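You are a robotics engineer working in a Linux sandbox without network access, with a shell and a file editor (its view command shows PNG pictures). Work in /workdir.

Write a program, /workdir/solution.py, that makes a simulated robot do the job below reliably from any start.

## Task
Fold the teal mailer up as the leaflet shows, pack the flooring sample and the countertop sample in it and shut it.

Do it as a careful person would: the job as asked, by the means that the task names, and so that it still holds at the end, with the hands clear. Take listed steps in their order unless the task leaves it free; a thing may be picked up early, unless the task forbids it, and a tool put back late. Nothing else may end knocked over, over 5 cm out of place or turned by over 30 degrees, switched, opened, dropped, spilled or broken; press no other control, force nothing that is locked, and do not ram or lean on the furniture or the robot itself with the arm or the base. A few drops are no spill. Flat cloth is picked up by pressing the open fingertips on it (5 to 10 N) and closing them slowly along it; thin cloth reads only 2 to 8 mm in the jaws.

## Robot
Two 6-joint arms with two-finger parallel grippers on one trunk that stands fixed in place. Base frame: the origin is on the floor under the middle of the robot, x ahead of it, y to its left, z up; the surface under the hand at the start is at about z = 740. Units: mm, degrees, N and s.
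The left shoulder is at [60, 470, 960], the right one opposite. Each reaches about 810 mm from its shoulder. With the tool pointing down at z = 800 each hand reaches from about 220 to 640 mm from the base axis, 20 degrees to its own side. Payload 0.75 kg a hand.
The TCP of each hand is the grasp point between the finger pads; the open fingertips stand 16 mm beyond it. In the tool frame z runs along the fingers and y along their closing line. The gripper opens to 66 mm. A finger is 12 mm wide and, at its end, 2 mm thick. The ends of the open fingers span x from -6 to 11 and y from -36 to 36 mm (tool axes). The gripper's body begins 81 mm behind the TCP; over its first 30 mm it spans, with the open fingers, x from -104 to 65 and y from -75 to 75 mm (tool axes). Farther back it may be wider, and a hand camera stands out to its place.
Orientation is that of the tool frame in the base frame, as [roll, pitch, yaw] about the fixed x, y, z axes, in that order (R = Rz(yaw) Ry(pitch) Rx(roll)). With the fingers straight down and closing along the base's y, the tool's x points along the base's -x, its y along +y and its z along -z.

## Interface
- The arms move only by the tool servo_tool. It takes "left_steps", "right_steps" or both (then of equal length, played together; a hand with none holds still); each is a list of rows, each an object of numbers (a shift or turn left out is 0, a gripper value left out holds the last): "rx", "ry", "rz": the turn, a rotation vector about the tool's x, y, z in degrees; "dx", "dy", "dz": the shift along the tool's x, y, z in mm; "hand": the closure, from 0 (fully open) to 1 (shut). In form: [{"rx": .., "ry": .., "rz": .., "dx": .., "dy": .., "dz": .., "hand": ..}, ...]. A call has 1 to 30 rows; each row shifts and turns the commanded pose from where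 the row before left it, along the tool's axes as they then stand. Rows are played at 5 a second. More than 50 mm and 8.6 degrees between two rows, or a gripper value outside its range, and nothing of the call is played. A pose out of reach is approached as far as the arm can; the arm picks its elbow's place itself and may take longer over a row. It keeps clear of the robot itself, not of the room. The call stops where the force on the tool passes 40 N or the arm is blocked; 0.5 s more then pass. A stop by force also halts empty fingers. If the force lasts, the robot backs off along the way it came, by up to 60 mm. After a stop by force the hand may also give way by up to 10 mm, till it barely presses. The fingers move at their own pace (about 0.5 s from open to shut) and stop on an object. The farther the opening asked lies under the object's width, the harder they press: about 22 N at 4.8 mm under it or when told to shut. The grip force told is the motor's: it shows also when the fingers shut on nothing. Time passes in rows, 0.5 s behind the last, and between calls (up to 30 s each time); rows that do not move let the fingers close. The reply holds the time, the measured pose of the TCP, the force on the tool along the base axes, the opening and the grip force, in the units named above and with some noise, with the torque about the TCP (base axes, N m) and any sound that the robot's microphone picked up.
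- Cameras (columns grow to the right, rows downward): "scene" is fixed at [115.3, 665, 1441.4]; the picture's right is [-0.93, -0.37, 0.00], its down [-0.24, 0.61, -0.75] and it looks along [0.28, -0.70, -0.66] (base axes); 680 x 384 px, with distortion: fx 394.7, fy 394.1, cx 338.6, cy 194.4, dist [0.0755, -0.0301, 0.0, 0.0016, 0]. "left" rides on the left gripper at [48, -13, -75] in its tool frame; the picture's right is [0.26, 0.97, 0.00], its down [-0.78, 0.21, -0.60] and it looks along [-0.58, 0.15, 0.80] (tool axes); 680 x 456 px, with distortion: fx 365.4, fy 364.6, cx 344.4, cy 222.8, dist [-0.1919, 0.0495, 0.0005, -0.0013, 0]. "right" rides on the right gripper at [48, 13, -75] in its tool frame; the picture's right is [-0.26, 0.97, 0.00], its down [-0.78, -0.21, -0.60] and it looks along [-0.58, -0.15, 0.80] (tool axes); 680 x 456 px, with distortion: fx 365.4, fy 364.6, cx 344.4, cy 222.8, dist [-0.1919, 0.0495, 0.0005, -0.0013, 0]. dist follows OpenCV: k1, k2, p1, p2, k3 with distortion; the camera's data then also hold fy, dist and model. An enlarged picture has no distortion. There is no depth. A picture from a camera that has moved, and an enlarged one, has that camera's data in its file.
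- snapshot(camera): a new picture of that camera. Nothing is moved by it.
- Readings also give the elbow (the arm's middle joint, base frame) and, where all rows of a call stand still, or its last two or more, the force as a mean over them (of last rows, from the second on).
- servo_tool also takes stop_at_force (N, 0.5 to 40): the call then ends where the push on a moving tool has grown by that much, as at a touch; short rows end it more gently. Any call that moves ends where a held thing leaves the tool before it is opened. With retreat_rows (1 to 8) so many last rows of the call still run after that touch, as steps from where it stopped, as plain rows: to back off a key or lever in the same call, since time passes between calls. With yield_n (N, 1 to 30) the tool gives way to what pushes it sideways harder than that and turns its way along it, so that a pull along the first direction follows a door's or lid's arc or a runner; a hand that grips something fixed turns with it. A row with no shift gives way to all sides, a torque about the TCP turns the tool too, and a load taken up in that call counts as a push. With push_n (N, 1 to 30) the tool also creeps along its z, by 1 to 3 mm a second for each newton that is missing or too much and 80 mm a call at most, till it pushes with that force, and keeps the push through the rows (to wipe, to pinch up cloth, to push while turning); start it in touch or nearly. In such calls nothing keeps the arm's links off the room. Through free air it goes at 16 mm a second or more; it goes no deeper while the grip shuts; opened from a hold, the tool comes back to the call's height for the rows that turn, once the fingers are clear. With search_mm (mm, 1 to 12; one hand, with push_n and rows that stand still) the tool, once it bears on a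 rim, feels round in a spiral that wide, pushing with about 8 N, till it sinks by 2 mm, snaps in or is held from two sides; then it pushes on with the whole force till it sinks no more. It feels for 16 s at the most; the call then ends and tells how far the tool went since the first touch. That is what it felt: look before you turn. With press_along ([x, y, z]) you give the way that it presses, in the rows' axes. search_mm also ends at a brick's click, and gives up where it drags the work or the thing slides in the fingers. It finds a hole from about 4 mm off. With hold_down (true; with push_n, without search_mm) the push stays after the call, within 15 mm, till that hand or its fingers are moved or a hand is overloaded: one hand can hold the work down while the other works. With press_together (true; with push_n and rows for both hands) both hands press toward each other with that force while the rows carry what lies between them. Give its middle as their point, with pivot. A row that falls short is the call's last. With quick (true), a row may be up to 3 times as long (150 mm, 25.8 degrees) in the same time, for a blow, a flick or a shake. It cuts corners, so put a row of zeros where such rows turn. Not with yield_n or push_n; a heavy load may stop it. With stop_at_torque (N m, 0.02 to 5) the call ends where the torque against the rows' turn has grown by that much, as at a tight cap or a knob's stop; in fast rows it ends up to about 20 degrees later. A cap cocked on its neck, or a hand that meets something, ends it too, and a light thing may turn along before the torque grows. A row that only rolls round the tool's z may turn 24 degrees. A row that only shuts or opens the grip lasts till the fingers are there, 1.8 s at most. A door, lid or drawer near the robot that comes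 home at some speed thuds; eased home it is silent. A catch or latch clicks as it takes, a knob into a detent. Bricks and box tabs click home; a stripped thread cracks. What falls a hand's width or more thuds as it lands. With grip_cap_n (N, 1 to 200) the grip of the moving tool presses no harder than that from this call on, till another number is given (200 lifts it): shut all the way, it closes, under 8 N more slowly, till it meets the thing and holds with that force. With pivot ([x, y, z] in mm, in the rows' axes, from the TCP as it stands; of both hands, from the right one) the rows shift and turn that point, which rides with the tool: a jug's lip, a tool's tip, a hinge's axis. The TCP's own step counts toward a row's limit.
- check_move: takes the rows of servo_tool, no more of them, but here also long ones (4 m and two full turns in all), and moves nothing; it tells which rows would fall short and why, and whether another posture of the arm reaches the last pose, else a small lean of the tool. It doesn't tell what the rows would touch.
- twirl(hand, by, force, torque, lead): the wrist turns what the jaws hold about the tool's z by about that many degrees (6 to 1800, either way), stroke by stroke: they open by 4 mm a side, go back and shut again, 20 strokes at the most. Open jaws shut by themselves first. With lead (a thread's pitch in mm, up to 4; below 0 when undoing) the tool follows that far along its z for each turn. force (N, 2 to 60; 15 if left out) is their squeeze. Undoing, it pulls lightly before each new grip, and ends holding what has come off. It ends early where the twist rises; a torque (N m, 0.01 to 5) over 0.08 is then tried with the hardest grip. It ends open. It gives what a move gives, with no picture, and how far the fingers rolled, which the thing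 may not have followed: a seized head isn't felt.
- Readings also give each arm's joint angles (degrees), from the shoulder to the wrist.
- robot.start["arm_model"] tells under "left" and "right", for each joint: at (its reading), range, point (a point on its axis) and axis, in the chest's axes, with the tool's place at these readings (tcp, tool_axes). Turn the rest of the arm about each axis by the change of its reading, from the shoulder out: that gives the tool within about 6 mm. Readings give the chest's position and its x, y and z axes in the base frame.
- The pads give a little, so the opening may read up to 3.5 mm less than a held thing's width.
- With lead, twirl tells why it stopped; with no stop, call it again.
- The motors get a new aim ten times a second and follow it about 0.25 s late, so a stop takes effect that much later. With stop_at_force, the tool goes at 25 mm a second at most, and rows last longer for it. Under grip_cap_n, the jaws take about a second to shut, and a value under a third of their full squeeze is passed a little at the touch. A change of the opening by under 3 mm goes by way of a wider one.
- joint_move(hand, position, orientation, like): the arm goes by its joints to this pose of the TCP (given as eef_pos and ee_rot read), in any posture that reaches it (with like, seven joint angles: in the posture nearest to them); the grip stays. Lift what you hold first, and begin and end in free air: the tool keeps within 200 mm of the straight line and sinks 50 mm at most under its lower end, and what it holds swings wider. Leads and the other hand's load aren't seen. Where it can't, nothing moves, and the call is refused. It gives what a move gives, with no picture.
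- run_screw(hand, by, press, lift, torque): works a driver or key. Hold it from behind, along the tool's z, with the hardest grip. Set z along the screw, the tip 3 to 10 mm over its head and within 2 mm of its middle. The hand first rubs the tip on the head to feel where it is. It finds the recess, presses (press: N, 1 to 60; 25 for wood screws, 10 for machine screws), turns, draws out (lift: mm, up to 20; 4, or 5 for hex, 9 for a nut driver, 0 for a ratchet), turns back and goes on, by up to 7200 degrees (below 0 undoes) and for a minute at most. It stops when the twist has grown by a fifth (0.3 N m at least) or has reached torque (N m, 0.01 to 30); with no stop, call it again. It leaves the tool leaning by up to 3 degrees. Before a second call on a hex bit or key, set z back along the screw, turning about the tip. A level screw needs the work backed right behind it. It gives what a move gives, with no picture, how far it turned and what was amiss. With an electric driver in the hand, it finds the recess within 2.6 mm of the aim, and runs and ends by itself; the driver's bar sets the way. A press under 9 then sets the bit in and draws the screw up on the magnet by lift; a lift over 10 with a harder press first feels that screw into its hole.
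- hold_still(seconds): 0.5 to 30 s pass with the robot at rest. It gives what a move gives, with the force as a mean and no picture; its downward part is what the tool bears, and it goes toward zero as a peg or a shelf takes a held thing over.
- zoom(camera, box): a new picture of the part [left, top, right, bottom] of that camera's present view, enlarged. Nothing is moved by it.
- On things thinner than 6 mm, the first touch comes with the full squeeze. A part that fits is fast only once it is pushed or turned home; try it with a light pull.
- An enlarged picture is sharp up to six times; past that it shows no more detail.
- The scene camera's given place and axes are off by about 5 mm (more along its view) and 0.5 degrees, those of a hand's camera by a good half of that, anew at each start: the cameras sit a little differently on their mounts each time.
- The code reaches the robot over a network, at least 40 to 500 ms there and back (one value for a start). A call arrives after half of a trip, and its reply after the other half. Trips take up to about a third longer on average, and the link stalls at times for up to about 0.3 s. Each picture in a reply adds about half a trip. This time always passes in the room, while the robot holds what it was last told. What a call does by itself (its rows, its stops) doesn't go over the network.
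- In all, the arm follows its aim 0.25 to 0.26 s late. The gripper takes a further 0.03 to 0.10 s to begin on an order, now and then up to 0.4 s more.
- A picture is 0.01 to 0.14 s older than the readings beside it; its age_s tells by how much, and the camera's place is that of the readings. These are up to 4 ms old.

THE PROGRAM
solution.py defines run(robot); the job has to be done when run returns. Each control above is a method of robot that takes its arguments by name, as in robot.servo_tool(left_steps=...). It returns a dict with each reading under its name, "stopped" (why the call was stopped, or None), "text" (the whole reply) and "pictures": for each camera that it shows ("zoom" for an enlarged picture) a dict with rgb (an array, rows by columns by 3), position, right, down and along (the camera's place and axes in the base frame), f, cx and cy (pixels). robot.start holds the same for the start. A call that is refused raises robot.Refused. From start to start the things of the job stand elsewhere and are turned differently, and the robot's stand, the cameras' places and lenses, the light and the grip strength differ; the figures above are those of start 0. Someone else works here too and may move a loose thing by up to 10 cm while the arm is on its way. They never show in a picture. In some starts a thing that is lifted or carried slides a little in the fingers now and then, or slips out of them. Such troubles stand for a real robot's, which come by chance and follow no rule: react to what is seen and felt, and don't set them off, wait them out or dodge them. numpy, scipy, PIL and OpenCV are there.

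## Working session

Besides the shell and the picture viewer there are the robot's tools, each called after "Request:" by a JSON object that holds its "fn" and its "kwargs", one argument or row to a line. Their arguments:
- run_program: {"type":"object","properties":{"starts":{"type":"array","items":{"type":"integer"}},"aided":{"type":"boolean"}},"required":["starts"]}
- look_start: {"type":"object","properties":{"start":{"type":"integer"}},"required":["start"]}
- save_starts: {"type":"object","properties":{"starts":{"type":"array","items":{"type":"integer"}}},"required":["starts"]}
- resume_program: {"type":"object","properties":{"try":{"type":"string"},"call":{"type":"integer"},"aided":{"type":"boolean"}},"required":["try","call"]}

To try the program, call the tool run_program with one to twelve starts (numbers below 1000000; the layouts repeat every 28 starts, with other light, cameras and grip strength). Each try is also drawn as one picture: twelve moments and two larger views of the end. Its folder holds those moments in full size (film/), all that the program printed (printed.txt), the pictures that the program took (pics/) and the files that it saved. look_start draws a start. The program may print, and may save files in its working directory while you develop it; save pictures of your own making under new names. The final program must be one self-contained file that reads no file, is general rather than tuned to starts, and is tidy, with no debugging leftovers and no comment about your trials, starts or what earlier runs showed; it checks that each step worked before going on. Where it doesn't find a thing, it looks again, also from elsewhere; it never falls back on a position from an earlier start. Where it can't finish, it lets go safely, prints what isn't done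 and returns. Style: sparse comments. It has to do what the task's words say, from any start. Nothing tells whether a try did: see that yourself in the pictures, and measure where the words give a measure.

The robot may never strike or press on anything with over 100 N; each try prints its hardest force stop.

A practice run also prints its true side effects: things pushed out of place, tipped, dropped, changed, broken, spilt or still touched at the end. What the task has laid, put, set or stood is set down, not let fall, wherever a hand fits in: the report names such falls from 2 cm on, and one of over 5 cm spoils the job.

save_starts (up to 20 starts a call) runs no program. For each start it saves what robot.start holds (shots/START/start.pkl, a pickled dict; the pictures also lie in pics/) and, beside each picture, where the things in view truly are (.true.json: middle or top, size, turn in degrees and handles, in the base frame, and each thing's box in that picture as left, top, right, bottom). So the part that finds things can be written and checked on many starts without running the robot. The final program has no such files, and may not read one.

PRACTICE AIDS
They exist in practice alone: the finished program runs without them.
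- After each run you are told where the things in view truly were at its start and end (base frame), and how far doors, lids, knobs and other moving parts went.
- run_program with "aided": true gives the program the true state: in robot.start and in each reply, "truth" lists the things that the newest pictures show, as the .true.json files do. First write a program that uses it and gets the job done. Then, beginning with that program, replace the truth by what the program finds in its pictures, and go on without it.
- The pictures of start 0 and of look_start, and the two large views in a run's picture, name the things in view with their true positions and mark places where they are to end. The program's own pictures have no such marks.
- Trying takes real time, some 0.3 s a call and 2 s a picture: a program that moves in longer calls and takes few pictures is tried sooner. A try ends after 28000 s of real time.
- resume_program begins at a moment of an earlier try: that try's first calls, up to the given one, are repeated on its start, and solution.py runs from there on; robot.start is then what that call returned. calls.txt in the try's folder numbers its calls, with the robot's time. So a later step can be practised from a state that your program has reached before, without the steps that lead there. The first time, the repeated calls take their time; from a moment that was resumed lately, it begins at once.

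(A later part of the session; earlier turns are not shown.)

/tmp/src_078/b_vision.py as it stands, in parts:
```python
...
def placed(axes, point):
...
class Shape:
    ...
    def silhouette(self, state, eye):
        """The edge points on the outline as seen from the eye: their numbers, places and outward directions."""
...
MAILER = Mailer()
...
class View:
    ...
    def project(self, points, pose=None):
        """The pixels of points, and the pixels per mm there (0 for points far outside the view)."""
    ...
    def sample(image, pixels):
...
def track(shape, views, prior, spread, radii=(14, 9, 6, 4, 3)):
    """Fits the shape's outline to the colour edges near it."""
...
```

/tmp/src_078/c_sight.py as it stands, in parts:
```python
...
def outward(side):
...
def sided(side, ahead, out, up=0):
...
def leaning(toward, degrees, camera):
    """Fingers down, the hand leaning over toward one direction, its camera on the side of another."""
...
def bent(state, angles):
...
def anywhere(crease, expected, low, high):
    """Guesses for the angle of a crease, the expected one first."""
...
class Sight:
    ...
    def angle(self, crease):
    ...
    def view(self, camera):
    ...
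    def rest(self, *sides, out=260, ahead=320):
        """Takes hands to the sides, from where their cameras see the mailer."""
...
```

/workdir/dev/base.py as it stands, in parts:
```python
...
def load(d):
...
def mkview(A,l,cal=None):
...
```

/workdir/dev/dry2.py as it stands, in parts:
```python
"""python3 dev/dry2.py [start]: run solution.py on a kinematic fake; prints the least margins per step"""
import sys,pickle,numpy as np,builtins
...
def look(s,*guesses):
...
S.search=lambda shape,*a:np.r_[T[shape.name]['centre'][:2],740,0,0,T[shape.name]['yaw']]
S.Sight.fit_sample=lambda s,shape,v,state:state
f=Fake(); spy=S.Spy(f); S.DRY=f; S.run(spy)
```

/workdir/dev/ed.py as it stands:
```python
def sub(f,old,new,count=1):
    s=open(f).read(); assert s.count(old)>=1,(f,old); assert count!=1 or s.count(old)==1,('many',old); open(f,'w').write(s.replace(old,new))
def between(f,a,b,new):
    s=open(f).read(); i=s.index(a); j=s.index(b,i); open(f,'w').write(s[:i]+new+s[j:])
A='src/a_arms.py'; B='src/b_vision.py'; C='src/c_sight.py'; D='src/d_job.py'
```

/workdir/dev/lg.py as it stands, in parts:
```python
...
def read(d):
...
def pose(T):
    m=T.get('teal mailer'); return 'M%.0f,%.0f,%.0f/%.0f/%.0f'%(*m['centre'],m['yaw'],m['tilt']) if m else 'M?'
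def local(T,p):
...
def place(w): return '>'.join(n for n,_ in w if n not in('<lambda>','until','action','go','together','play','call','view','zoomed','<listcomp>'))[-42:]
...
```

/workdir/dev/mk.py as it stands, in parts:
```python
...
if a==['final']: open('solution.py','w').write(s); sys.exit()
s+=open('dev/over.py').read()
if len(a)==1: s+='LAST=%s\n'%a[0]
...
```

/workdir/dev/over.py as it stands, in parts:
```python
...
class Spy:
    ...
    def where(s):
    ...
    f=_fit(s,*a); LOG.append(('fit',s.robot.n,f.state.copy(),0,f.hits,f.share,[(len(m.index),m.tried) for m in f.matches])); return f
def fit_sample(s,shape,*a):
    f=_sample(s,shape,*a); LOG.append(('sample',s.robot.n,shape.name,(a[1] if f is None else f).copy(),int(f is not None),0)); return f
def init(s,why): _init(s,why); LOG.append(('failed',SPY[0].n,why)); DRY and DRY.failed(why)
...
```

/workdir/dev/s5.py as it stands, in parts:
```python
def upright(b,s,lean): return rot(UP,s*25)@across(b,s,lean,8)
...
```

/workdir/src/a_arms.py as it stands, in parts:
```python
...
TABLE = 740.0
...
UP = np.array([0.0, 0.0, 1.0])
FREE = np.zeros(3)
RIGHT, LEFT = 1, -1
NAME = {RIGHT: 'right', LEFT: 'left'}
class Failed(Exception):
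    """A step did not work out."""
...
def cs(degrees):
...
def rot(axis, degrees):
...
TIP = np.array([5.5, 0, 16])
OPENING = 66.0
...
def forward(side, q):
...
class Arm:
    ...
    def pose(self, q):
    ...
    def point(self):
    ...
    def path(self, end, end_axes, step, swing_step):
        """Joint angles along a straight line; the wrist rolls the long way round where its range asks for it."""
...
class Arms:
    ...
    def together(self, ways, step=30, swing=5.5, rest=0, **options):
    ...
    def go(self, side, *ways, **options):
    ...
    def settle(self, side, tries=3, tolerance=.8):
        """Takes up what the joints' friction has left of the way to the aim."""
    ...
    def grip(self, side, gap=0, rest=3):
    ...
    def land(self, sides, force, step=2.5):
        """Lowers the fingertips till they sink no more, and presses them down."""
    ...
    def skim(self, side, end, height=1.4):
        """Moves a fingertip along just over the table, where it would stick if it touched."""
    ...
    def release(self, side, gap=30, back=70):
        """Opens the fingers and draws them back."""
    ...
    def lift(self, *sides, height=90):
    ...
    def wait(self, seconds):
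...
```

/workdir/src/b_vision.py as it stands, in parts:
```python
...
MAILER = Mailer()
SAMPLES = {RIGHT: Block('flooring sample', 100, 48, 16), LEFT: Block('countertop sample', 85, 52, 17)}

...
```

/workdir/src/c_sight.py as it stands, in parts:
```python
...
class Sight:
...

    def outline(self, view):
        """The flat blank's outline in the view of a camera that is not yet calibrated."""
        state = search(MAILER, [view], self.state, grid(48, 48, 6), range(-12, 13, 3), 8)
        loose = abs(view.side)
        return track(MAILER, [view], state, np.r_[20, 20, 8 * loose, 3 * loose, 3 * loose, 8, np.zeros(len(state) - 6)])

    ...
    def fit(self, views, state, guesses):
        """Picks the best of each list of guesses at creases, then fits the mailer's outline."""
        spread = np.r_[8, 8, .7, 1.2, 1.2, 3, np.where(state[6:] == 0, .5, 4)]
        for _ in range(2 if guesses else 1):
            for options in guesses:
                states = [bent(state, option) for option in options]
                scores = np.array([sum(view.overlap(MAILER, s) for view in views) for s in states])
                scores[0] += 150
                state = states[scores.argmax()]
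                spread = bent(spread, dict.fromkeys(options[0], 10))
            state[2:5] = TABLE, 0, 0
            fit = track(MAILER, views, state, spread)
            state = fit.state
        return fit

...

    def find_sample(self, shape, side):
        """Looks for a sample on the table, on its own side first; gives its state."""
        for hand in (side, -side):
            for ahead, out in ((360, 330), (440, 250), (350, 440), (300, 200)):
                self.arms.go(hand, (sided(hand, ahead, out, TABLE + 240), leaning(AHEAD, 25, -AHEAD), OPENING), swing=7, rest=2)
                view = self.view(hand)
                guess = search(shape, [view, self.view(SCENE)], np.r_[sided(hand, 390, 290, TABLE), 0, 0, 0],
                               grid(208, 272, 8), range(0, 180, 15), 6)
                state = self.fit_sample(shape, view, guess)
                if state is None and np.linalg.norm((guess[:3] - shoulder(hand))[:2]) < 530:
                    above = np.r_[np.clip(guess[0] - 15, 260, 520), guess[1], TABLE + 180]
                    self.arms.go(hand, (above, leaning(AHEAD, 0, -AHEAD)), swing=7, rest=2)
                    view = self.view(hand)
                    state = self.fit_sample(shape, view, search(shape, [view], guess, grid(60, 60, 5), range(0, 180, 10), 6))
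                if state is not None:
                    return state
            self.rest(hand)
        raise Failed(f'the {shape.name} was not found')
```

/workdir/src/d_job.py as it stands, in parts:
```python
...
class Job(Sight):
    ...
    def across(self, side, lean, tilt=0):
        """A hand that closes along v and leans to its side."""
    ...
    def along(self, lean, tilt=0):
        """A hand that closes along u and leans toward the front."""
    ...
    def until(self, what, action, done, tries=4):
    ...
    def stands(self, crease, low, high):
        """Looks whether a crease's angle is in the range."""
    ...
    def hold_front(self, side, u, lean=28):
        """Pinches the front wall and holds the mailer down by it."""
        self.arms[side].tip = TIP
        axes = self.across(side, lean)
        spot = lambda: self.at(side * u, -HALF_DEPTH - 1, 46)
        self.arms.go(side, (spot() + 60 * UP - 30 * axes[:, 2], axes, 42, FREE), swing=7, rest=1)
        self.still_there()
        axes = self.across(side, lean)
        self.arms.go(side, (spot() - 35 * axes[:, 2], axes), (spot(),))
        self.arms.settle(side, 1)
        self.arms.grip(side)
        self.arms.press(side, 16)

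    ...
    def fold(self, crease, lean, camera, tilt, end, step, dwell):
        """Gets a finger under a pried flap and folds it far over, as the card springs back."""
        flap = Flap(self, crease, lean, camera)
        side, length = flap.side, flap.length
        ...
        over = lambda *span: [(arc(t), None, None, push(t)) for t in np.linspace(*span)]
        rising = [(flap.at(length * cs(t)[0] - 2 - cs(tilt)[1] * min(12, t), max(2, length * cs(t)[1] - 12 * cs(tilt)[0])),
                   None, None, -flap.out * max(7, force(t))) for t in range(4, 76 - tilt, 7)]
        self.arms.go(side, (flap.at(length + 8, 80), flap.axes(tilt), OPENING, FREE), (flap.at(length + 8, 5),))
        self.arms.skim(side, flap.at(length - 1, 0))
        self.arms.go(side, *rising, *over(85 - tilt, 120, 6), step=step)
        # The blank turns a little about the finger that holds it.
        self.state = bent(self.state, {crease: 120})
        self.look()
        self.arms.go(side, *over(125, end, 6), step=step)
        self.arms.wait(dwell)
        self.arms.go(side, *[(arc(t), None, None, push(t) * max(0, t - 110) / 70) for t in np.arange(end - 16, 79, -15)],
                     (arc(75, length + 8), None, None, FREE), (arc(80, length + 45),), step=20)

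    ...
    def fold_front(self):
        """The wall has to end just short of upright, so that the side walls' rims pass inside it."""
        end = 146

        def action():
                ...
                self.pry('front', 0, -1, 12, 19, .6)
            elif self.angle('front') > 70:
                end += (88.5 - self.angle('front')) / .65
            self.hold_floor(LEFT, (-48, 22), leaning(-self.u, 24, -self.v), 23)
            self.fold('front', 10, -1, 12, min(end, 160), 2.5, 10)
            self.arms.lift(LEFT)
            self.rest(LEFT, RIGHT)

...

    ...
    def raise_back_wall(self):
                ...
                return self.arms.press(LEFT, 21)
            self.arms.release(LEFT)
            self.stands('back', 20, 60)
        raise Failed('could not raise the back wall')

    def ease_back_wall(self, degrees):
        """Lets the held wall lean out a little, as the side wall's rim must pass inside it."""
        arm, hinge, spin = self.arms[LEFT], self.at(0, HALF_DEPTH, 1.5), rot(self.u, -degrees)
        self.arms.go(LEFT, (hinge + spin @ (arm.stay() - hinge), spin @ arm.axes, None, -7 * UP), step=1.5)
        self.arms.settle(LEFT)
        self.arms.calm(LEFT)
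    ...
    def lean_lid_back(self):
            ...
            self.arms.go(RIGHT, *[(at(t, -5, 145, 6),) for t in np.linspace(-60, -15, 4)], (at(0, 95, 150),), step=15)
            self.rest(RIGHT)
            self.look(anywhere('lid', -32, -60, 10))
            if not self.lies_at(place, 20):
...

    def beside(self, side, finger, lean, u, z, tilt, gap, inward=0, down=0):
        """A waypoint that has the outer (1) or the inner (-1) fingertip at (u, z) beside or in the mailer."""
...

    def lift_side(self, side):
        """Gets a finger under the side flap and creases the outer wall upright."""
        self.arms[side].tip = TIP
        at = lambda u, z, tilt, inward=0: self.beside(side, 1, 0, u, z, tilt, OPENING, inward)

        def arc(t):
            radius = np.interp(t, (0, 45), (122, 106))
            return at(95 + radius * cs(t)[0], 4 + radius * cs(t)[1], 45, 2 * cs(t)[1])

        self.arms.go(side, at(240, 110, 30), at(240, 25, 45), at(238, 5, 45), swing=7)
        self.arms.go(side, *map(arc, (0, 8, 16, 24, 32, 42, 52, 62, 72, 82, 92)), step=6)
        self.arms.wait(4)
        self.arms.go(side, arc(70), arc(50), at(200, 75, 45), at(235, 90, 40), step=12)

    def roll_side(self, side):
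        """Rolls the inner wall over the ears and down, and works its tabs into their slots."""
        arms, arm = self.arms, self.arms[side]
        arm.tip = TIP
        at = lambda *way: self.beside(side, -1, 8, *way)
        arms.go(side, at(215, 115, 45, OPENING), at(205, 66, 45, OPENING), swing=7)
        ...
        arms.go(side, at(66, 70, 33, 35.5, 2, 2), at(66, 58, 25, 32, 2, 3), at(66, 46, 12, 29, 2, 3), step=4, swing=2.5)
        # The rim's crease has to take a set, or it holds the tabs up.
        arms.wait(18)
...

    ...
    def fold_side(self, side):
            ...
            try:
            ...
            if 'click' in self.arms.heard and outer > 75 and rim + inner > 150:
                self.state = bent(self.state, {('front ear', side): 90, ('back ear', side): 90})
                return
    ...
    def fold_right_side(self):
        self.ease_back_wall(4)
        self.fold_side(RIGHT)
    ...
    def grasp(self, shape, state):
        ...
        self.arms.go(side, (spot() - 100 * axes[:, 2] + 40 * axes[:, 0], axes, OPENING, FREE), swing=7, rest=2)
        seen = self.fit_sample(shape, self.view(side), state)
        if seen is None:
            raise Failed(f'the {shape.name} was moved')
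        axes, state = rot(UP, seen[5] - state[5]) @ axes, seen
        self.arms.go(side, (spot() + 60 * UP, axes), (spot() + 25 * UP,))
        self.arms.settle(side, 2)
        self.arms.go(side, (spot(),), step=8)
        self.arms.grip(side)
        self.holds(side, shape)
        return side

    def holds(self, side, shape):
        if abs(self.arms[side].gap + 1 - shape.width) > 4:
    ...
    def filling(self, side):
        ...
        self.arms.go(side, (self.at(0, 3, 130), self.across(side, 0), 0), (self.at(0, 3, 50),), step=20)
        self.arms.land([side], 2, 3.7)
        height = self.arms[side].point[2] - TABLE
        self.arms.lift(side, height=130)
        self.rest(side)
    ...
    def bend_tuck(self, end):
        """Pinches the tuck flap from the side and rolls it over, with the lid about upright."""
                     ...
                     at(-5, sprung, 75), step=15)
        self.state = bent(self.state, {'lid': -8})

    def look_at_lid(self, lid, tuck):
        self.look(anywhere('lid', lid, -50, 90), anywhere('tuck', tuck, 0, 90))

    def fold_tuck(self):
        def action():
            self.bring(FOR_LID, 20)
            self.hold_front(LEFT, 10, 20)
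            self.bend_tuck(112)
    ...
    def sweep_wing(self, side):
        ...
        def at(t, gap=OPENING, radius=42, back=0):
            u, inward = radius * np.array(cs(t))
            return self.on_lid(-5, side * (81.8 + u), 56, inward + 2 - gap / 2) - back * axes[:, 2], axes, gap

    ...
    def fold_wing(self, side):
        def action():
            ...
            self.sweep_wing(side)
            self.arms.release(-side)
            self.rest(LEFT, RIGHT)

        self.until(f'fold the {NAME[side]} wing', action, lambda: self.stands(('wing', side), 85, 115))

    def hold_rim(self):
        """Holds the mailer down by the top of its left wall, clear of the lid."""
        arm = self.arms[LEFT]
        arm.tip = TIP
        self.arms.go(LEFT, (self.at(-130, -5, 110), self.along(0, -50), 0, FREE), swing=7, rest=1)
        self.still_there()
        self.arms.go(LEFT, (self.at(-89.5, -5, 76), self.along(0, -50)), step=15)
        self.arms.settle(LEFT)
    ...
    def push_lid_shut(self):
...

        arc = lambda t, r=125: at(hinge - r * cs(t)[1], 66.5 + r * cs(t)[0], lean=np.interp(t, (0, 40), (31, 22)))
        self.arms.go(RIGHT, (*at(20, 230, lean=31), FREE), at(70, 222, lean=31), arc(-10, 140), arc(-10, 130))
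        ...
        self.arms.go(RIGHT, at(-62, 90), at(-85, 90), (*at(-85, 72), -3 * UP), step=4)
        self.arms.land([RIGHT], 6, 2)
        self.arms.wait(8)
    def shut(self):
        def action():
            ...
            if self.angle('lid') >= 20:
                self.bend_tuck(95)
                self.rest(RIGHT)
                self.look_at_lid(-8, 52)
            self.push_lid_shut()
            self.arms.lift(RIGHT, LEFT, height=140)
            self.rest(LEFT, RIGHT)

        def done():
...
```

View /workdir/dev/t.png

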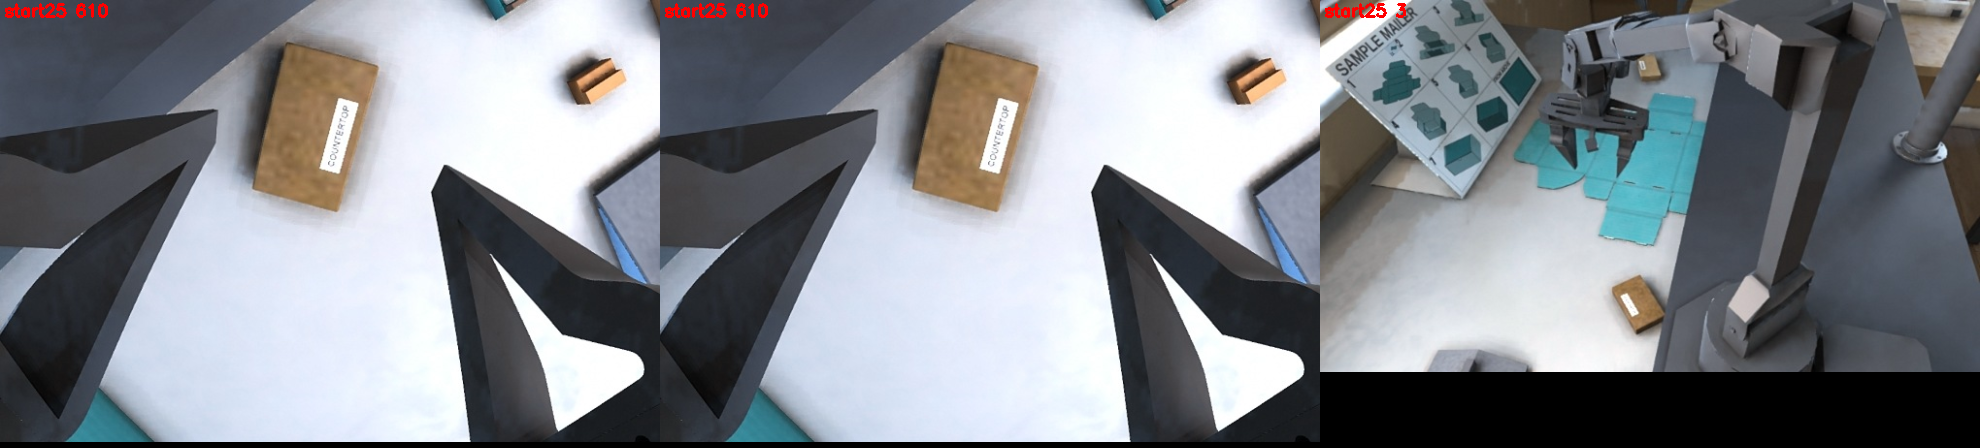

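```bash
cd /workdir && python3 - <<'E'
import sys; sys.path.insert(0,'dev')
from lg import *
np.set_printoptions(precision=1,suppress=True)
for l,T in read('080_start25'):
    if l[0]=='move' and 609<=l[1]<=626:
        s=l[7].get('countertop sample'); a=l[5][-1]; print(l[1],s and (s['centre'],s['yaw'],s.get('tilt')),a[0],a[5],a[6])
for d in sorted(glob.glob('runs/080*')):
    o=[]
    for l,T in read(d[5:]):
        if l[0]=='fit' and not o: m=T['teal mailer']; o.append(l[2][[0,1,5]]-[*m['centre'][:2],m['yaw']])
        if l[0]=='move' and place(l[8]).endswith('grasp>grip'):
            h=l[4][0]; a=l[5][h]; n=min(('flooring sample','countertop sample'),key=lambda n:np.linalg.norm(T[n]['centre']-a[0]) if n in T else 999)
            w=np.array([-np.sin(np.radians(P[n]['yaw'])),np.cos(np.radians(P[n]['yaw']))]); o.append('%s shift %.1f z%.1f'%(n[:2],np.subtract(T[n]['centre'],P[n]['centre'])[:2]@w,a[0][2]-740))
        P=T
    print(d[9:],*o)
E
```

```text
609 ([229.0, 374.0, 748.0], 131.0, 0) [239.4 390.9 855. ] [ 25.4   1.1 132.1   0.2  69.5 -22. ] [-7.5  4.5  0.3]
611 ([216.0, 326.0, 748.0], 131.0, 0) [229.7 377.7 772.6] [ 28.5  15.1 135.8   1.6  51.8 -19.8] [-7.5  4.5  0.3]
612 ([215.0, 323.0, 748.0], 131.0, 0) [229.2 380.  770.9] [ 28.3  15.1 136.3   1.3  51.1 -19.8] [-7.5  4.5  0.3]
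613 ([215.0, 323.0, 748.0], 131.0, 0) [229.2 380.  772.6] [ 28.   15.  136.1   1.6  51.7 -20.4] [-7.5  4.5  0.3]
614 ([215.0, 323.0, 748.0], 131.0, 0) [231.5 378.7 754.6] [ 27.9  18.7 135.8   1.7  48.1 -21.3] [-7.5  4.5  0.3]
615 ([218.0, 323.0, 748.0], 132.0, 0) [231.6 375.4 755.7] [ 28.3  18.3 135.8   2.3  48.  -21.7] [-7.5  4.5  0.3]
616 ([218.0, 323.0, 748.0], 132.0, 0) [231.5 375.4 755.7] [ 28.3  18.3 135.8   2.3  47.9 -21.7] [-7.5  4.5  0.3]
617 ([218.0, 323.0, 748.0], 132.0, 0) [231.5 375.3 755.8] [ 28.3  18.3 135.7   2.4  48.1 -21.7] [-7.5  4.5  0.3]
618 ([217.0, 322.0, 748.0], 132.0, 0) [248.6 368.  801.9] [ 28.   11.8 131.1   2.   59.1 -21.4] [-7.5  4.5  0.3]
619 ([217.0, 322.0, 748.0], 132.0, 0) [248.4 369.  869.3] [ 27.9   1.5 127.7   1.8  72.8 -21.2] [-7.5  4.5  0.3]
620 ([217.0, 322.0, 748.0], 132.0, 0) [321.1 259.3 911.2] [ 39.    2.8 113.    1.3  65.6 -50.1] [-7.5  4.5  0.3]
624 ([217.0, 322.0, 748.0], 132.0, 0) [341.2  27.2 872.3] [ 56.3  38.9  64.2   1.1  78.4 131.3] [-7.5  4.5  0.3]
625 ([217.0, 322.0, 748.0], 132.0, 0) [341.7   5.2 786. ] [ 57.7  49.1  62.1   1.1  70.3 148.9] [-7.5  4.5  0.3]
626 ([217.0, 322.0, 748.0], 132.0, 0) [342.    4.9 782.4] [ 57.7  49.5  62.1   1.1  70.  148.9] [-7.5  4.5  0.3]
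start0 co shift 0.0 z5.6
start1 fl shift -2.2 z5.8 fl shift -1.0 z6.7 co shift 0.0 z8.2
start10 co shift 0.0 z6.2
start17 co shift 1.4 z6.3
start2 co shift -4.5 z6.2 fl shift -0.6 z6.6 co shift 0.0 z7.5
start22 co shift 0.1 z5.5 fl shift 0.2 z7.0 co shift 2.0 z8.5
start25 fl shift 0.0 z7.6 fl shift 1.0 z6.6 co shift -2.3 z15.7
start4 [-1.8  1.9 -0.1] fl shift 0.0 z5.6 co shift 2.2 z5.8
```

```bash
cd /workdir && cat dev/base.py && python3 - <<'E'
import sys; sys.path.insert(0,'dev')
from ed import *
# refold of a standing flap
between(D,"        rising = [(flap.at(length * cs(t)[0] - 2","        # The blank turns a little",'''        rising = [(flap.at(length * cs(t)[0] - 2 - cs(tilt)[1] * min(12, t), max(2, length * cs(t)[1] - 12 * cs(tilt)[0])),
                   None, None, -flap.out * max(7, force(t))) for t in range(4, 76 - tilt, 7)]
        start = self.angle(crease)
        if start < 35:
            self.arms.go(side, (flap.at(length + 8, 80), flap.axes(tilt), OPENING, FREE), (flap.at(length + 8, 5),))
            self.arms.skim(side, flap.at(length - 1, 0))
            self.arms.go(side, *rising, *over(85 - tilt, 120, 6), step=step)
        else:
            beside = length * cs(start)[0] + 18
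            self.arms.go(side, (flap.at(beside, 100), flap.axes(tilt), OPENING, FREE), (flap.at(beside, radius * cs(start)[1]),))
            self.arms.go(side, *over(start, 120, 6), step=step)
''')
sub(D,'''            elif self.angle('front') > 70:
                end += (88.5 - self.angle('front')) / .65
''','')
sub(D,'''            self.fold('front', 10, -1, 12, min(end, 160), 2.5, 10)
''','''            self.fold('front', 10, -1, 12, end, 2.5, 10)
            end = min(end + 5, 160)
''')
sub(D,"leaning(-self.u, 24, -self.v), 23)","leaning(-self.u, 24, -self.v), 22)")
sub(D,'''        """The wall has to end just short of upright, so that the side walls' rims pass inside it."""
''','')
sub(D,'''        """Pinches the front wall and holds the mailer down by it."""
        self.arms[side].tip = TIP
        axes = self.across(side, lean)
''','''        """Holds the mailer down by its front wall; that is set just short of upright, for the rims to pass inside it."""
        self.arms[side].tip = TIP
        axes = self.across(side, lean, 1.3)
''')
sub(D,"        axes = self.across(side, lean)\n        self.arms.go(side, (spot() - 35","        axes = self.across(side, lean, 1.3)\n        self.arms.go(side, (spot() - 35")
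sub(D,"self.ease_back_wall(4)","self.ease_back_wall(5)")
# side walls
between(D,"    def beside(self","    def roll_side",'''    def lift_side(self, side):
        """Gets a finger under the side flap and creases the outer wall upright."""
        self.arms[side].tip = TIP + (0, np.sign(self.along(0)[:, 1] @ self.u) * side * OPENING / 2, 0)

        def at(u, z, tilt=45, inward=0):
            return self.at(side * u, -8, z), self.along(0, side * tilt), OPENING, -inward * side * self.u

        def arc(t):
            radius = np.interp(t, (0, 45), (122, 106))
            return at(95 + radius * cs(t)[0], 4 + radius * cs(t)[1], 45, 2 * cs(t)[1])

        self.arms.go(side, at(240, 110, 30), at(240, 25), at(238, 8), swing=7)
        self.arms.skim(side, self.at(side * 219, -8, 0), 3.5)
        self.arms.go(side, *map(arc, (8, 16, 24, 32, 42, 52, 62, 72, 82, 92)), step=6)
        self.arms.wait(4)
        self.arms.go(side, arc(70), arc(50), at(200, 75), at(235, 90, 40), step=12)

''')
between(D,"        at = lambda *way: self.beside(side, -1, 8, *way)","        # The rim's crease has to take a set",'''
        def at(u, z, tilt, gap, inward=0, down=0):
            """A waypoint that has the inner fingertip at (u, z)."""
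            c, s = gap / 2 * np.array(cs(tilt))
            return self.at(side * (u + c), -8, z - s), self.along(8, side * tilt), gap, -inward * side * self.u - down * UP

        arms.go(side, at(215, 115, 45, OPENING), at(205, 66, 45, OPENING), swing=7)
        arms.go(side, *[at(u, z, 45, OPENING, 2 * (u < 100)) for u, z in ((175, 70), (150, 84), (128, 87), (88, 86), (72, 89))], step=6)
        arms.settle(side, 2)
        # The finger must drag away from the creases, or only the inner one bends.
        arms.go(side, at(59, 80, 38, 47, 3, 2), at(54, 66, 27, 46, 2, 3), at(56, 52, 18, 41, 1, 3), at(62, 39, 10, 33, 0, 3),
                step=3, swing=2.5)
''')
sub(D,"self.state = bent(self.state, {('front ear', side): 90, ('back ear', side): 90})","self.state = bent(self.state, {(name, side): 90 for name in ('front ear', 'back ear', 'outer', 'rim', 'inner')})")
sub(C,"np.where(state[6:] == 0, .5, 4)]","np.where(state[6:] == 90, 0, 4)]")
# samples
between(D,"        seen = self.fit_sample(shape, self.view(side), state)","    def holds",'''        for share, height in ((.86, 60), (.3, 25)):
            seen = self.fit_sample(shape, self.view(side), state, share)
            if seen is None:
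                raise Failed(f'the {shape.name} was moved')
            if share > .5:
                axes, state = rot(UP, seen[5] - state[5]) @ axes, seen
                self.arms.go(side, (spot() + 60 * UP, axes), (spot() + 25 * UP,))
                self.arms.settle(side, 2)
        self.arms.go(side, (spot(),), step=8)
        if arm.point[2] > TABLE + 13:
            raise Failed(f'a finger came down on the {shape.name}')
        self.arms.grip(side)
        self.holds(side, shape)
        return side

''')
between(D,"        for share, height in ((.86, 60), (.3, 25)):","        self.arms.go(side, (spot(),), step=8)",'''        seen = self.fit_sample(shape, self.view(side), state)
        if seen is not None:
            axes, state = rot(UP, seen[5] - state[5]) @ axes, seen
            self.arms.go(side, (spot() + 60 * UP, axes), (spot() + 25 * UP,))
            self.arms.settle(side, 2)
            seen = self.fit_sample(shape, self.view(side), state, whole=False)
        if seen is None or np.linalg.norm(seen[:2] - state[:2]) > 6:
            raise Failed(f'the {shape.name} was moved')
''')
between(C,"    def fit_sample(","    def find_sample",'''    def fit_sample(self, shape, view, state, whole=True):
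        """The sample's state if the view shows it near the given one, else None."""
        fit = track(shape, [view], state, np.array([10, 10, 1, 0, 0, 12]), (12, 9, 6, 4, 3))
        return fit.state if fit.share > .8 and fit.hits > (.86 if whole else .2) * len(shape.points) else None

''')
sub('dev/over.py',"def fit_sample(s,shape,*a):\n    f=_sample(s,shape,*a);","def fit_sample(s,shape,*a,**k):\n    f=_sample(s,shape,*a,**k);")
sub('dev/dry2.py',"lambda s,shape,v,state:state","lambda s,shape,v,state,**k:state")
sub(D,'''        self.arms.land([side], 2, 3.7)
        height = self.arms[side].point[2] - TABLE
''','''        height = 60
        while self.arms[side].point[2] - TABLE < height - 2:
            height = self.arms[side].point[2] - TABLE
            self.arms.land([side], 2)
''')
# lid
sub(D,"side * (81.8 + u), 56, inward","side * (81.8 + u), 45, inward")
between(D,"    def look_at_lid","    def fold_tuck",'''    def look_at_lid(self, lid, tuck):
        """Looks at the lid and its flaps from both sides, given the angles expected."""
        self.stand_back(LEFT, RIGHT)
        self.look(anywhere('lid', lid, -50, 90), anywhere('tuck', tuck, 0, 90),
                  *[anywhere(('wing', side), self.angle(('wing', side)), -20, 100) for side in NAME])

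''')
sub(D,'''            self.arms.release(LEFT)
            self.rest(LEFT, RIGHT)

        def done():
            self.look_at_lid(-8, 62)
            return self.angle('tuck') > 48

        self.until('fold the tuck flap', action, done)
''','''            self.arms.release(LEFT)

        self.until('fold the tuck flap', action, lambda: self.look_at_lid(-8, 62) > 48)
''') if 0 else None
sub(D,'''            self.arms.release(LEFT)
            self.rest(LEFT, RIGHT)

        def done():
            self.look_at_lid(-8, 62)''','''            self.arms.release(LEFT)

        def done():
            self.look_at_lid(-8, 62)''')
sub(D,'''            self.arms.release(-side)
            self.rest(LEFT, RIGHT)

        self.until(f'fold the {NAME[side]} wing', action, lambda: self.stands(('wing', side), 85, 115))
''','''            self.arms.release(-side)
            self.state = bent(self.state, {('wing', side): 100})

        def done():
            self.look_at_lid(-8, self.angle('tuck'))
            return self.angle(('wing', side)) > 85

        self.until(f'fold the {NAME[side]} wing', action, done)
''')
sub(D,"self.at(-89.5, -5, 76)","self.at(-88, -5, 76)")
between(D,"        arc = lambda t, r=125: at(hinge","        self.arms.land([RIGHT], 6, 2)",'''        def arc(t, radius, gap=OPENING):
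            return at(hinge - radius * cs(t)[1], 66.5 + radius * cs(t)[0], gap, np.interp(t, (0, 40), (31, 22)))

        push = 3 * self.v - 2 * UP
        self.arms.go(RIGHT, (*at(20, 230, lean=31), FREE), at(70, 222, lean=31), arc(-10, 140), arc(-10, 130))
        self.arms.go(RIGHT, *[arc(t, 125) for t in range(0, 51, 10)], step=5)
        self.arms.settle(RIGHT, 2)
        self.arms.go(RIGHT, (*arc(56, 112, 52), push), (*arc(62, 102, 46), push), step=2.5)
        self.arms.settle(RIGHT, 2, 1.5)
        self.arms.go(RIGHT, *[(*arc(t, 102, gap), push) for t, gap in ((70, 53), (76, 61), (82, OPENING))], step=2.5)
        self.arms.go(RIGHT, (*at(-50, 85), FREE), at(-80, 101), (*at(-85, 72), -3 * UP), step=4)
''')
sub(D,'''                self.bend_tuck(95)
                self.rest(RIGHT)
                self.look_at_lid(-8, 52)
''','''                self.bend_tuck(108)
                self.stand_back(RIGHT)
''')
sub(D,'''            self.arms.lift(RIGHT, LEFT, height=140)
            self.rest(LEFT, RIGHT)
''','''            self.arms.lift(RIGHT, LEFT, height=140)
''')
sub(D,"self.state = bent(self.state, {'lid': -8})","self.state = bent(self.state, {'lid': -8, 'tuck': sprung})")
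sub(D,'''            self.rest(RIGHT)
            self.look(anywhere('lid', -32, -60, 10))''','''            self.stand_back(RIGHT)
            self.look(anywhere('lid', -32, -60, 10))''')
sub(C,"    def outline(self, view):",'''    def stand_back(self, *sides):
        """Takes hands to where their cameras see the mailer with its lid up."""
        for side in sides:
            self.arms[side].tip = TIP
        self.arms.together({side: [(sided(side, self.state[0] + 25, 335, TABLE + 230), leaning(outward(side), 8, outward(side)),
                                    OPENING, FREE)] for side in sides}, swing=7, rest=1)

    def outline(self, view):''')
E
cat > dev/vp.py <<'E'
exec(open('dev/base.py').read())
from PIL import Image
A,P=load('runs/080_start2'); out=[]
l=[p for p in P if p[1]>=603][0]; l2=[p for p in P if p[1]>=604][0]
side90={(n,s):90 for n in('front ear','back ear','outer','rim','inner') for s in(1,-1)}
base=bent(np.r_[340,0,740,0,0,-90,np.zeros(16)],{**side90,'front':89,'back':85})
states=[bent(base,{'lid':-35}),bent(base,{'lid':-8,'tuck':62}),bent(base,{'lid':-8,'tuck':62,('wing',1):100,('wing',-1):100}),bent(base,{'lid':98,'tuck':80,('wing',1):100,('wing',-1):100})]
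V={-1:mkview(A,l),1:mkview(A,l2)}
for dx,o,h,lean in ((25,335,230,8),(25,335,230,0),(45,335,230,8),(10,335,230,8),(25,300,230,5),(25,300,260,0),(25,280,250,-5),(40,280,250,-5),(40,260,280,-10)):
  r=[]
  for side in(1,-1):
    v=V[side]; p,R=forward(side,v.q); H=np.linalg.inv(placed(R,p))@v.read_pose
    ax=leaning(outward(side),lean,outward(side)); pose=placed(ax,sided(side,340+dx,o,740+h)-ax@TIP)@H
    for st in states:
        i,pts,ow=MAILER.silhouette(st,pose[:3,3]); px=v.project(pts+3*ow,pose)[0]; r.append('%.2f'%(v.sample(v.clear,px[None])>.99).mean())
  print(dx,o,h,lean,*r)
E
python3 dev/vp.py
```

```text
import sys,pickle,json,glob,time,os
exec(''.join(open('src/'+f).read() for f in sorted(os.listdir('src')) if f.endswith('.py')))
np.set_printoptions(precision=1,suppress=True,linewidth=200)
class R: pass
def load(d):
    L=pickle.load(open(d+'/log.pkl','rb')); r=R(); r.start=pickle.load(open('shots/4/start.pkl','rb')); A=Arms(r); return A,[l for l in L if l[0]=='pic']
def mkview(A,l,cal=None):
    _,n,cam,p,Q,state,C,T=l[:8]; C=cal or C; p=dict(p); p['rgb']=cv2.imdecode(p['rgb'],1); s={'scene':0,'left':-1,'right':1}[cam]
    for h in Q: A[h].q,A[h].gap=Q[h][:2]; A[h].offsets=C[h][6:12]; A[h].shift=base_shift(h,C[h][6:12],C[h][12:])
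    v=View(p,A,s,C[s]); v.rgb=p['rgb']; v.T=T; v.n=n; return v
25 335 230 8 0.65 0.65 0.63 0.58 0.64 0.68 0.68 0.60
25 335 230 0 0.53 0.52 0.53 0.57 0.53 0.53 0.54 0.60
45 335 230 8 0.62 0.63 0.58 0.55 0.64 0.65 0.61 0.58
10 335 230 8 0.66 0.67 0.68 0.59 0.62 0.69 0.70 0.62
25 300 230 5 0.63 0.65 0.64 0.58 0.60 0.67 0.68 0.60
25 300 260 0 0.65 0.65 0.64 0.59 0.61 0.67 0.68 0.61
25 280 250 -5 0.53 0.54 0.56 0.58 0.51 0.56 0.57 0.61
40 280 250 -5 0.55 0.52 0.49 0.56 0.53 0.54 0.56 0.59
40 260 280 -10 0.57 0.54 0.50 0.56 0.54 0.56 0.58 0.59
```

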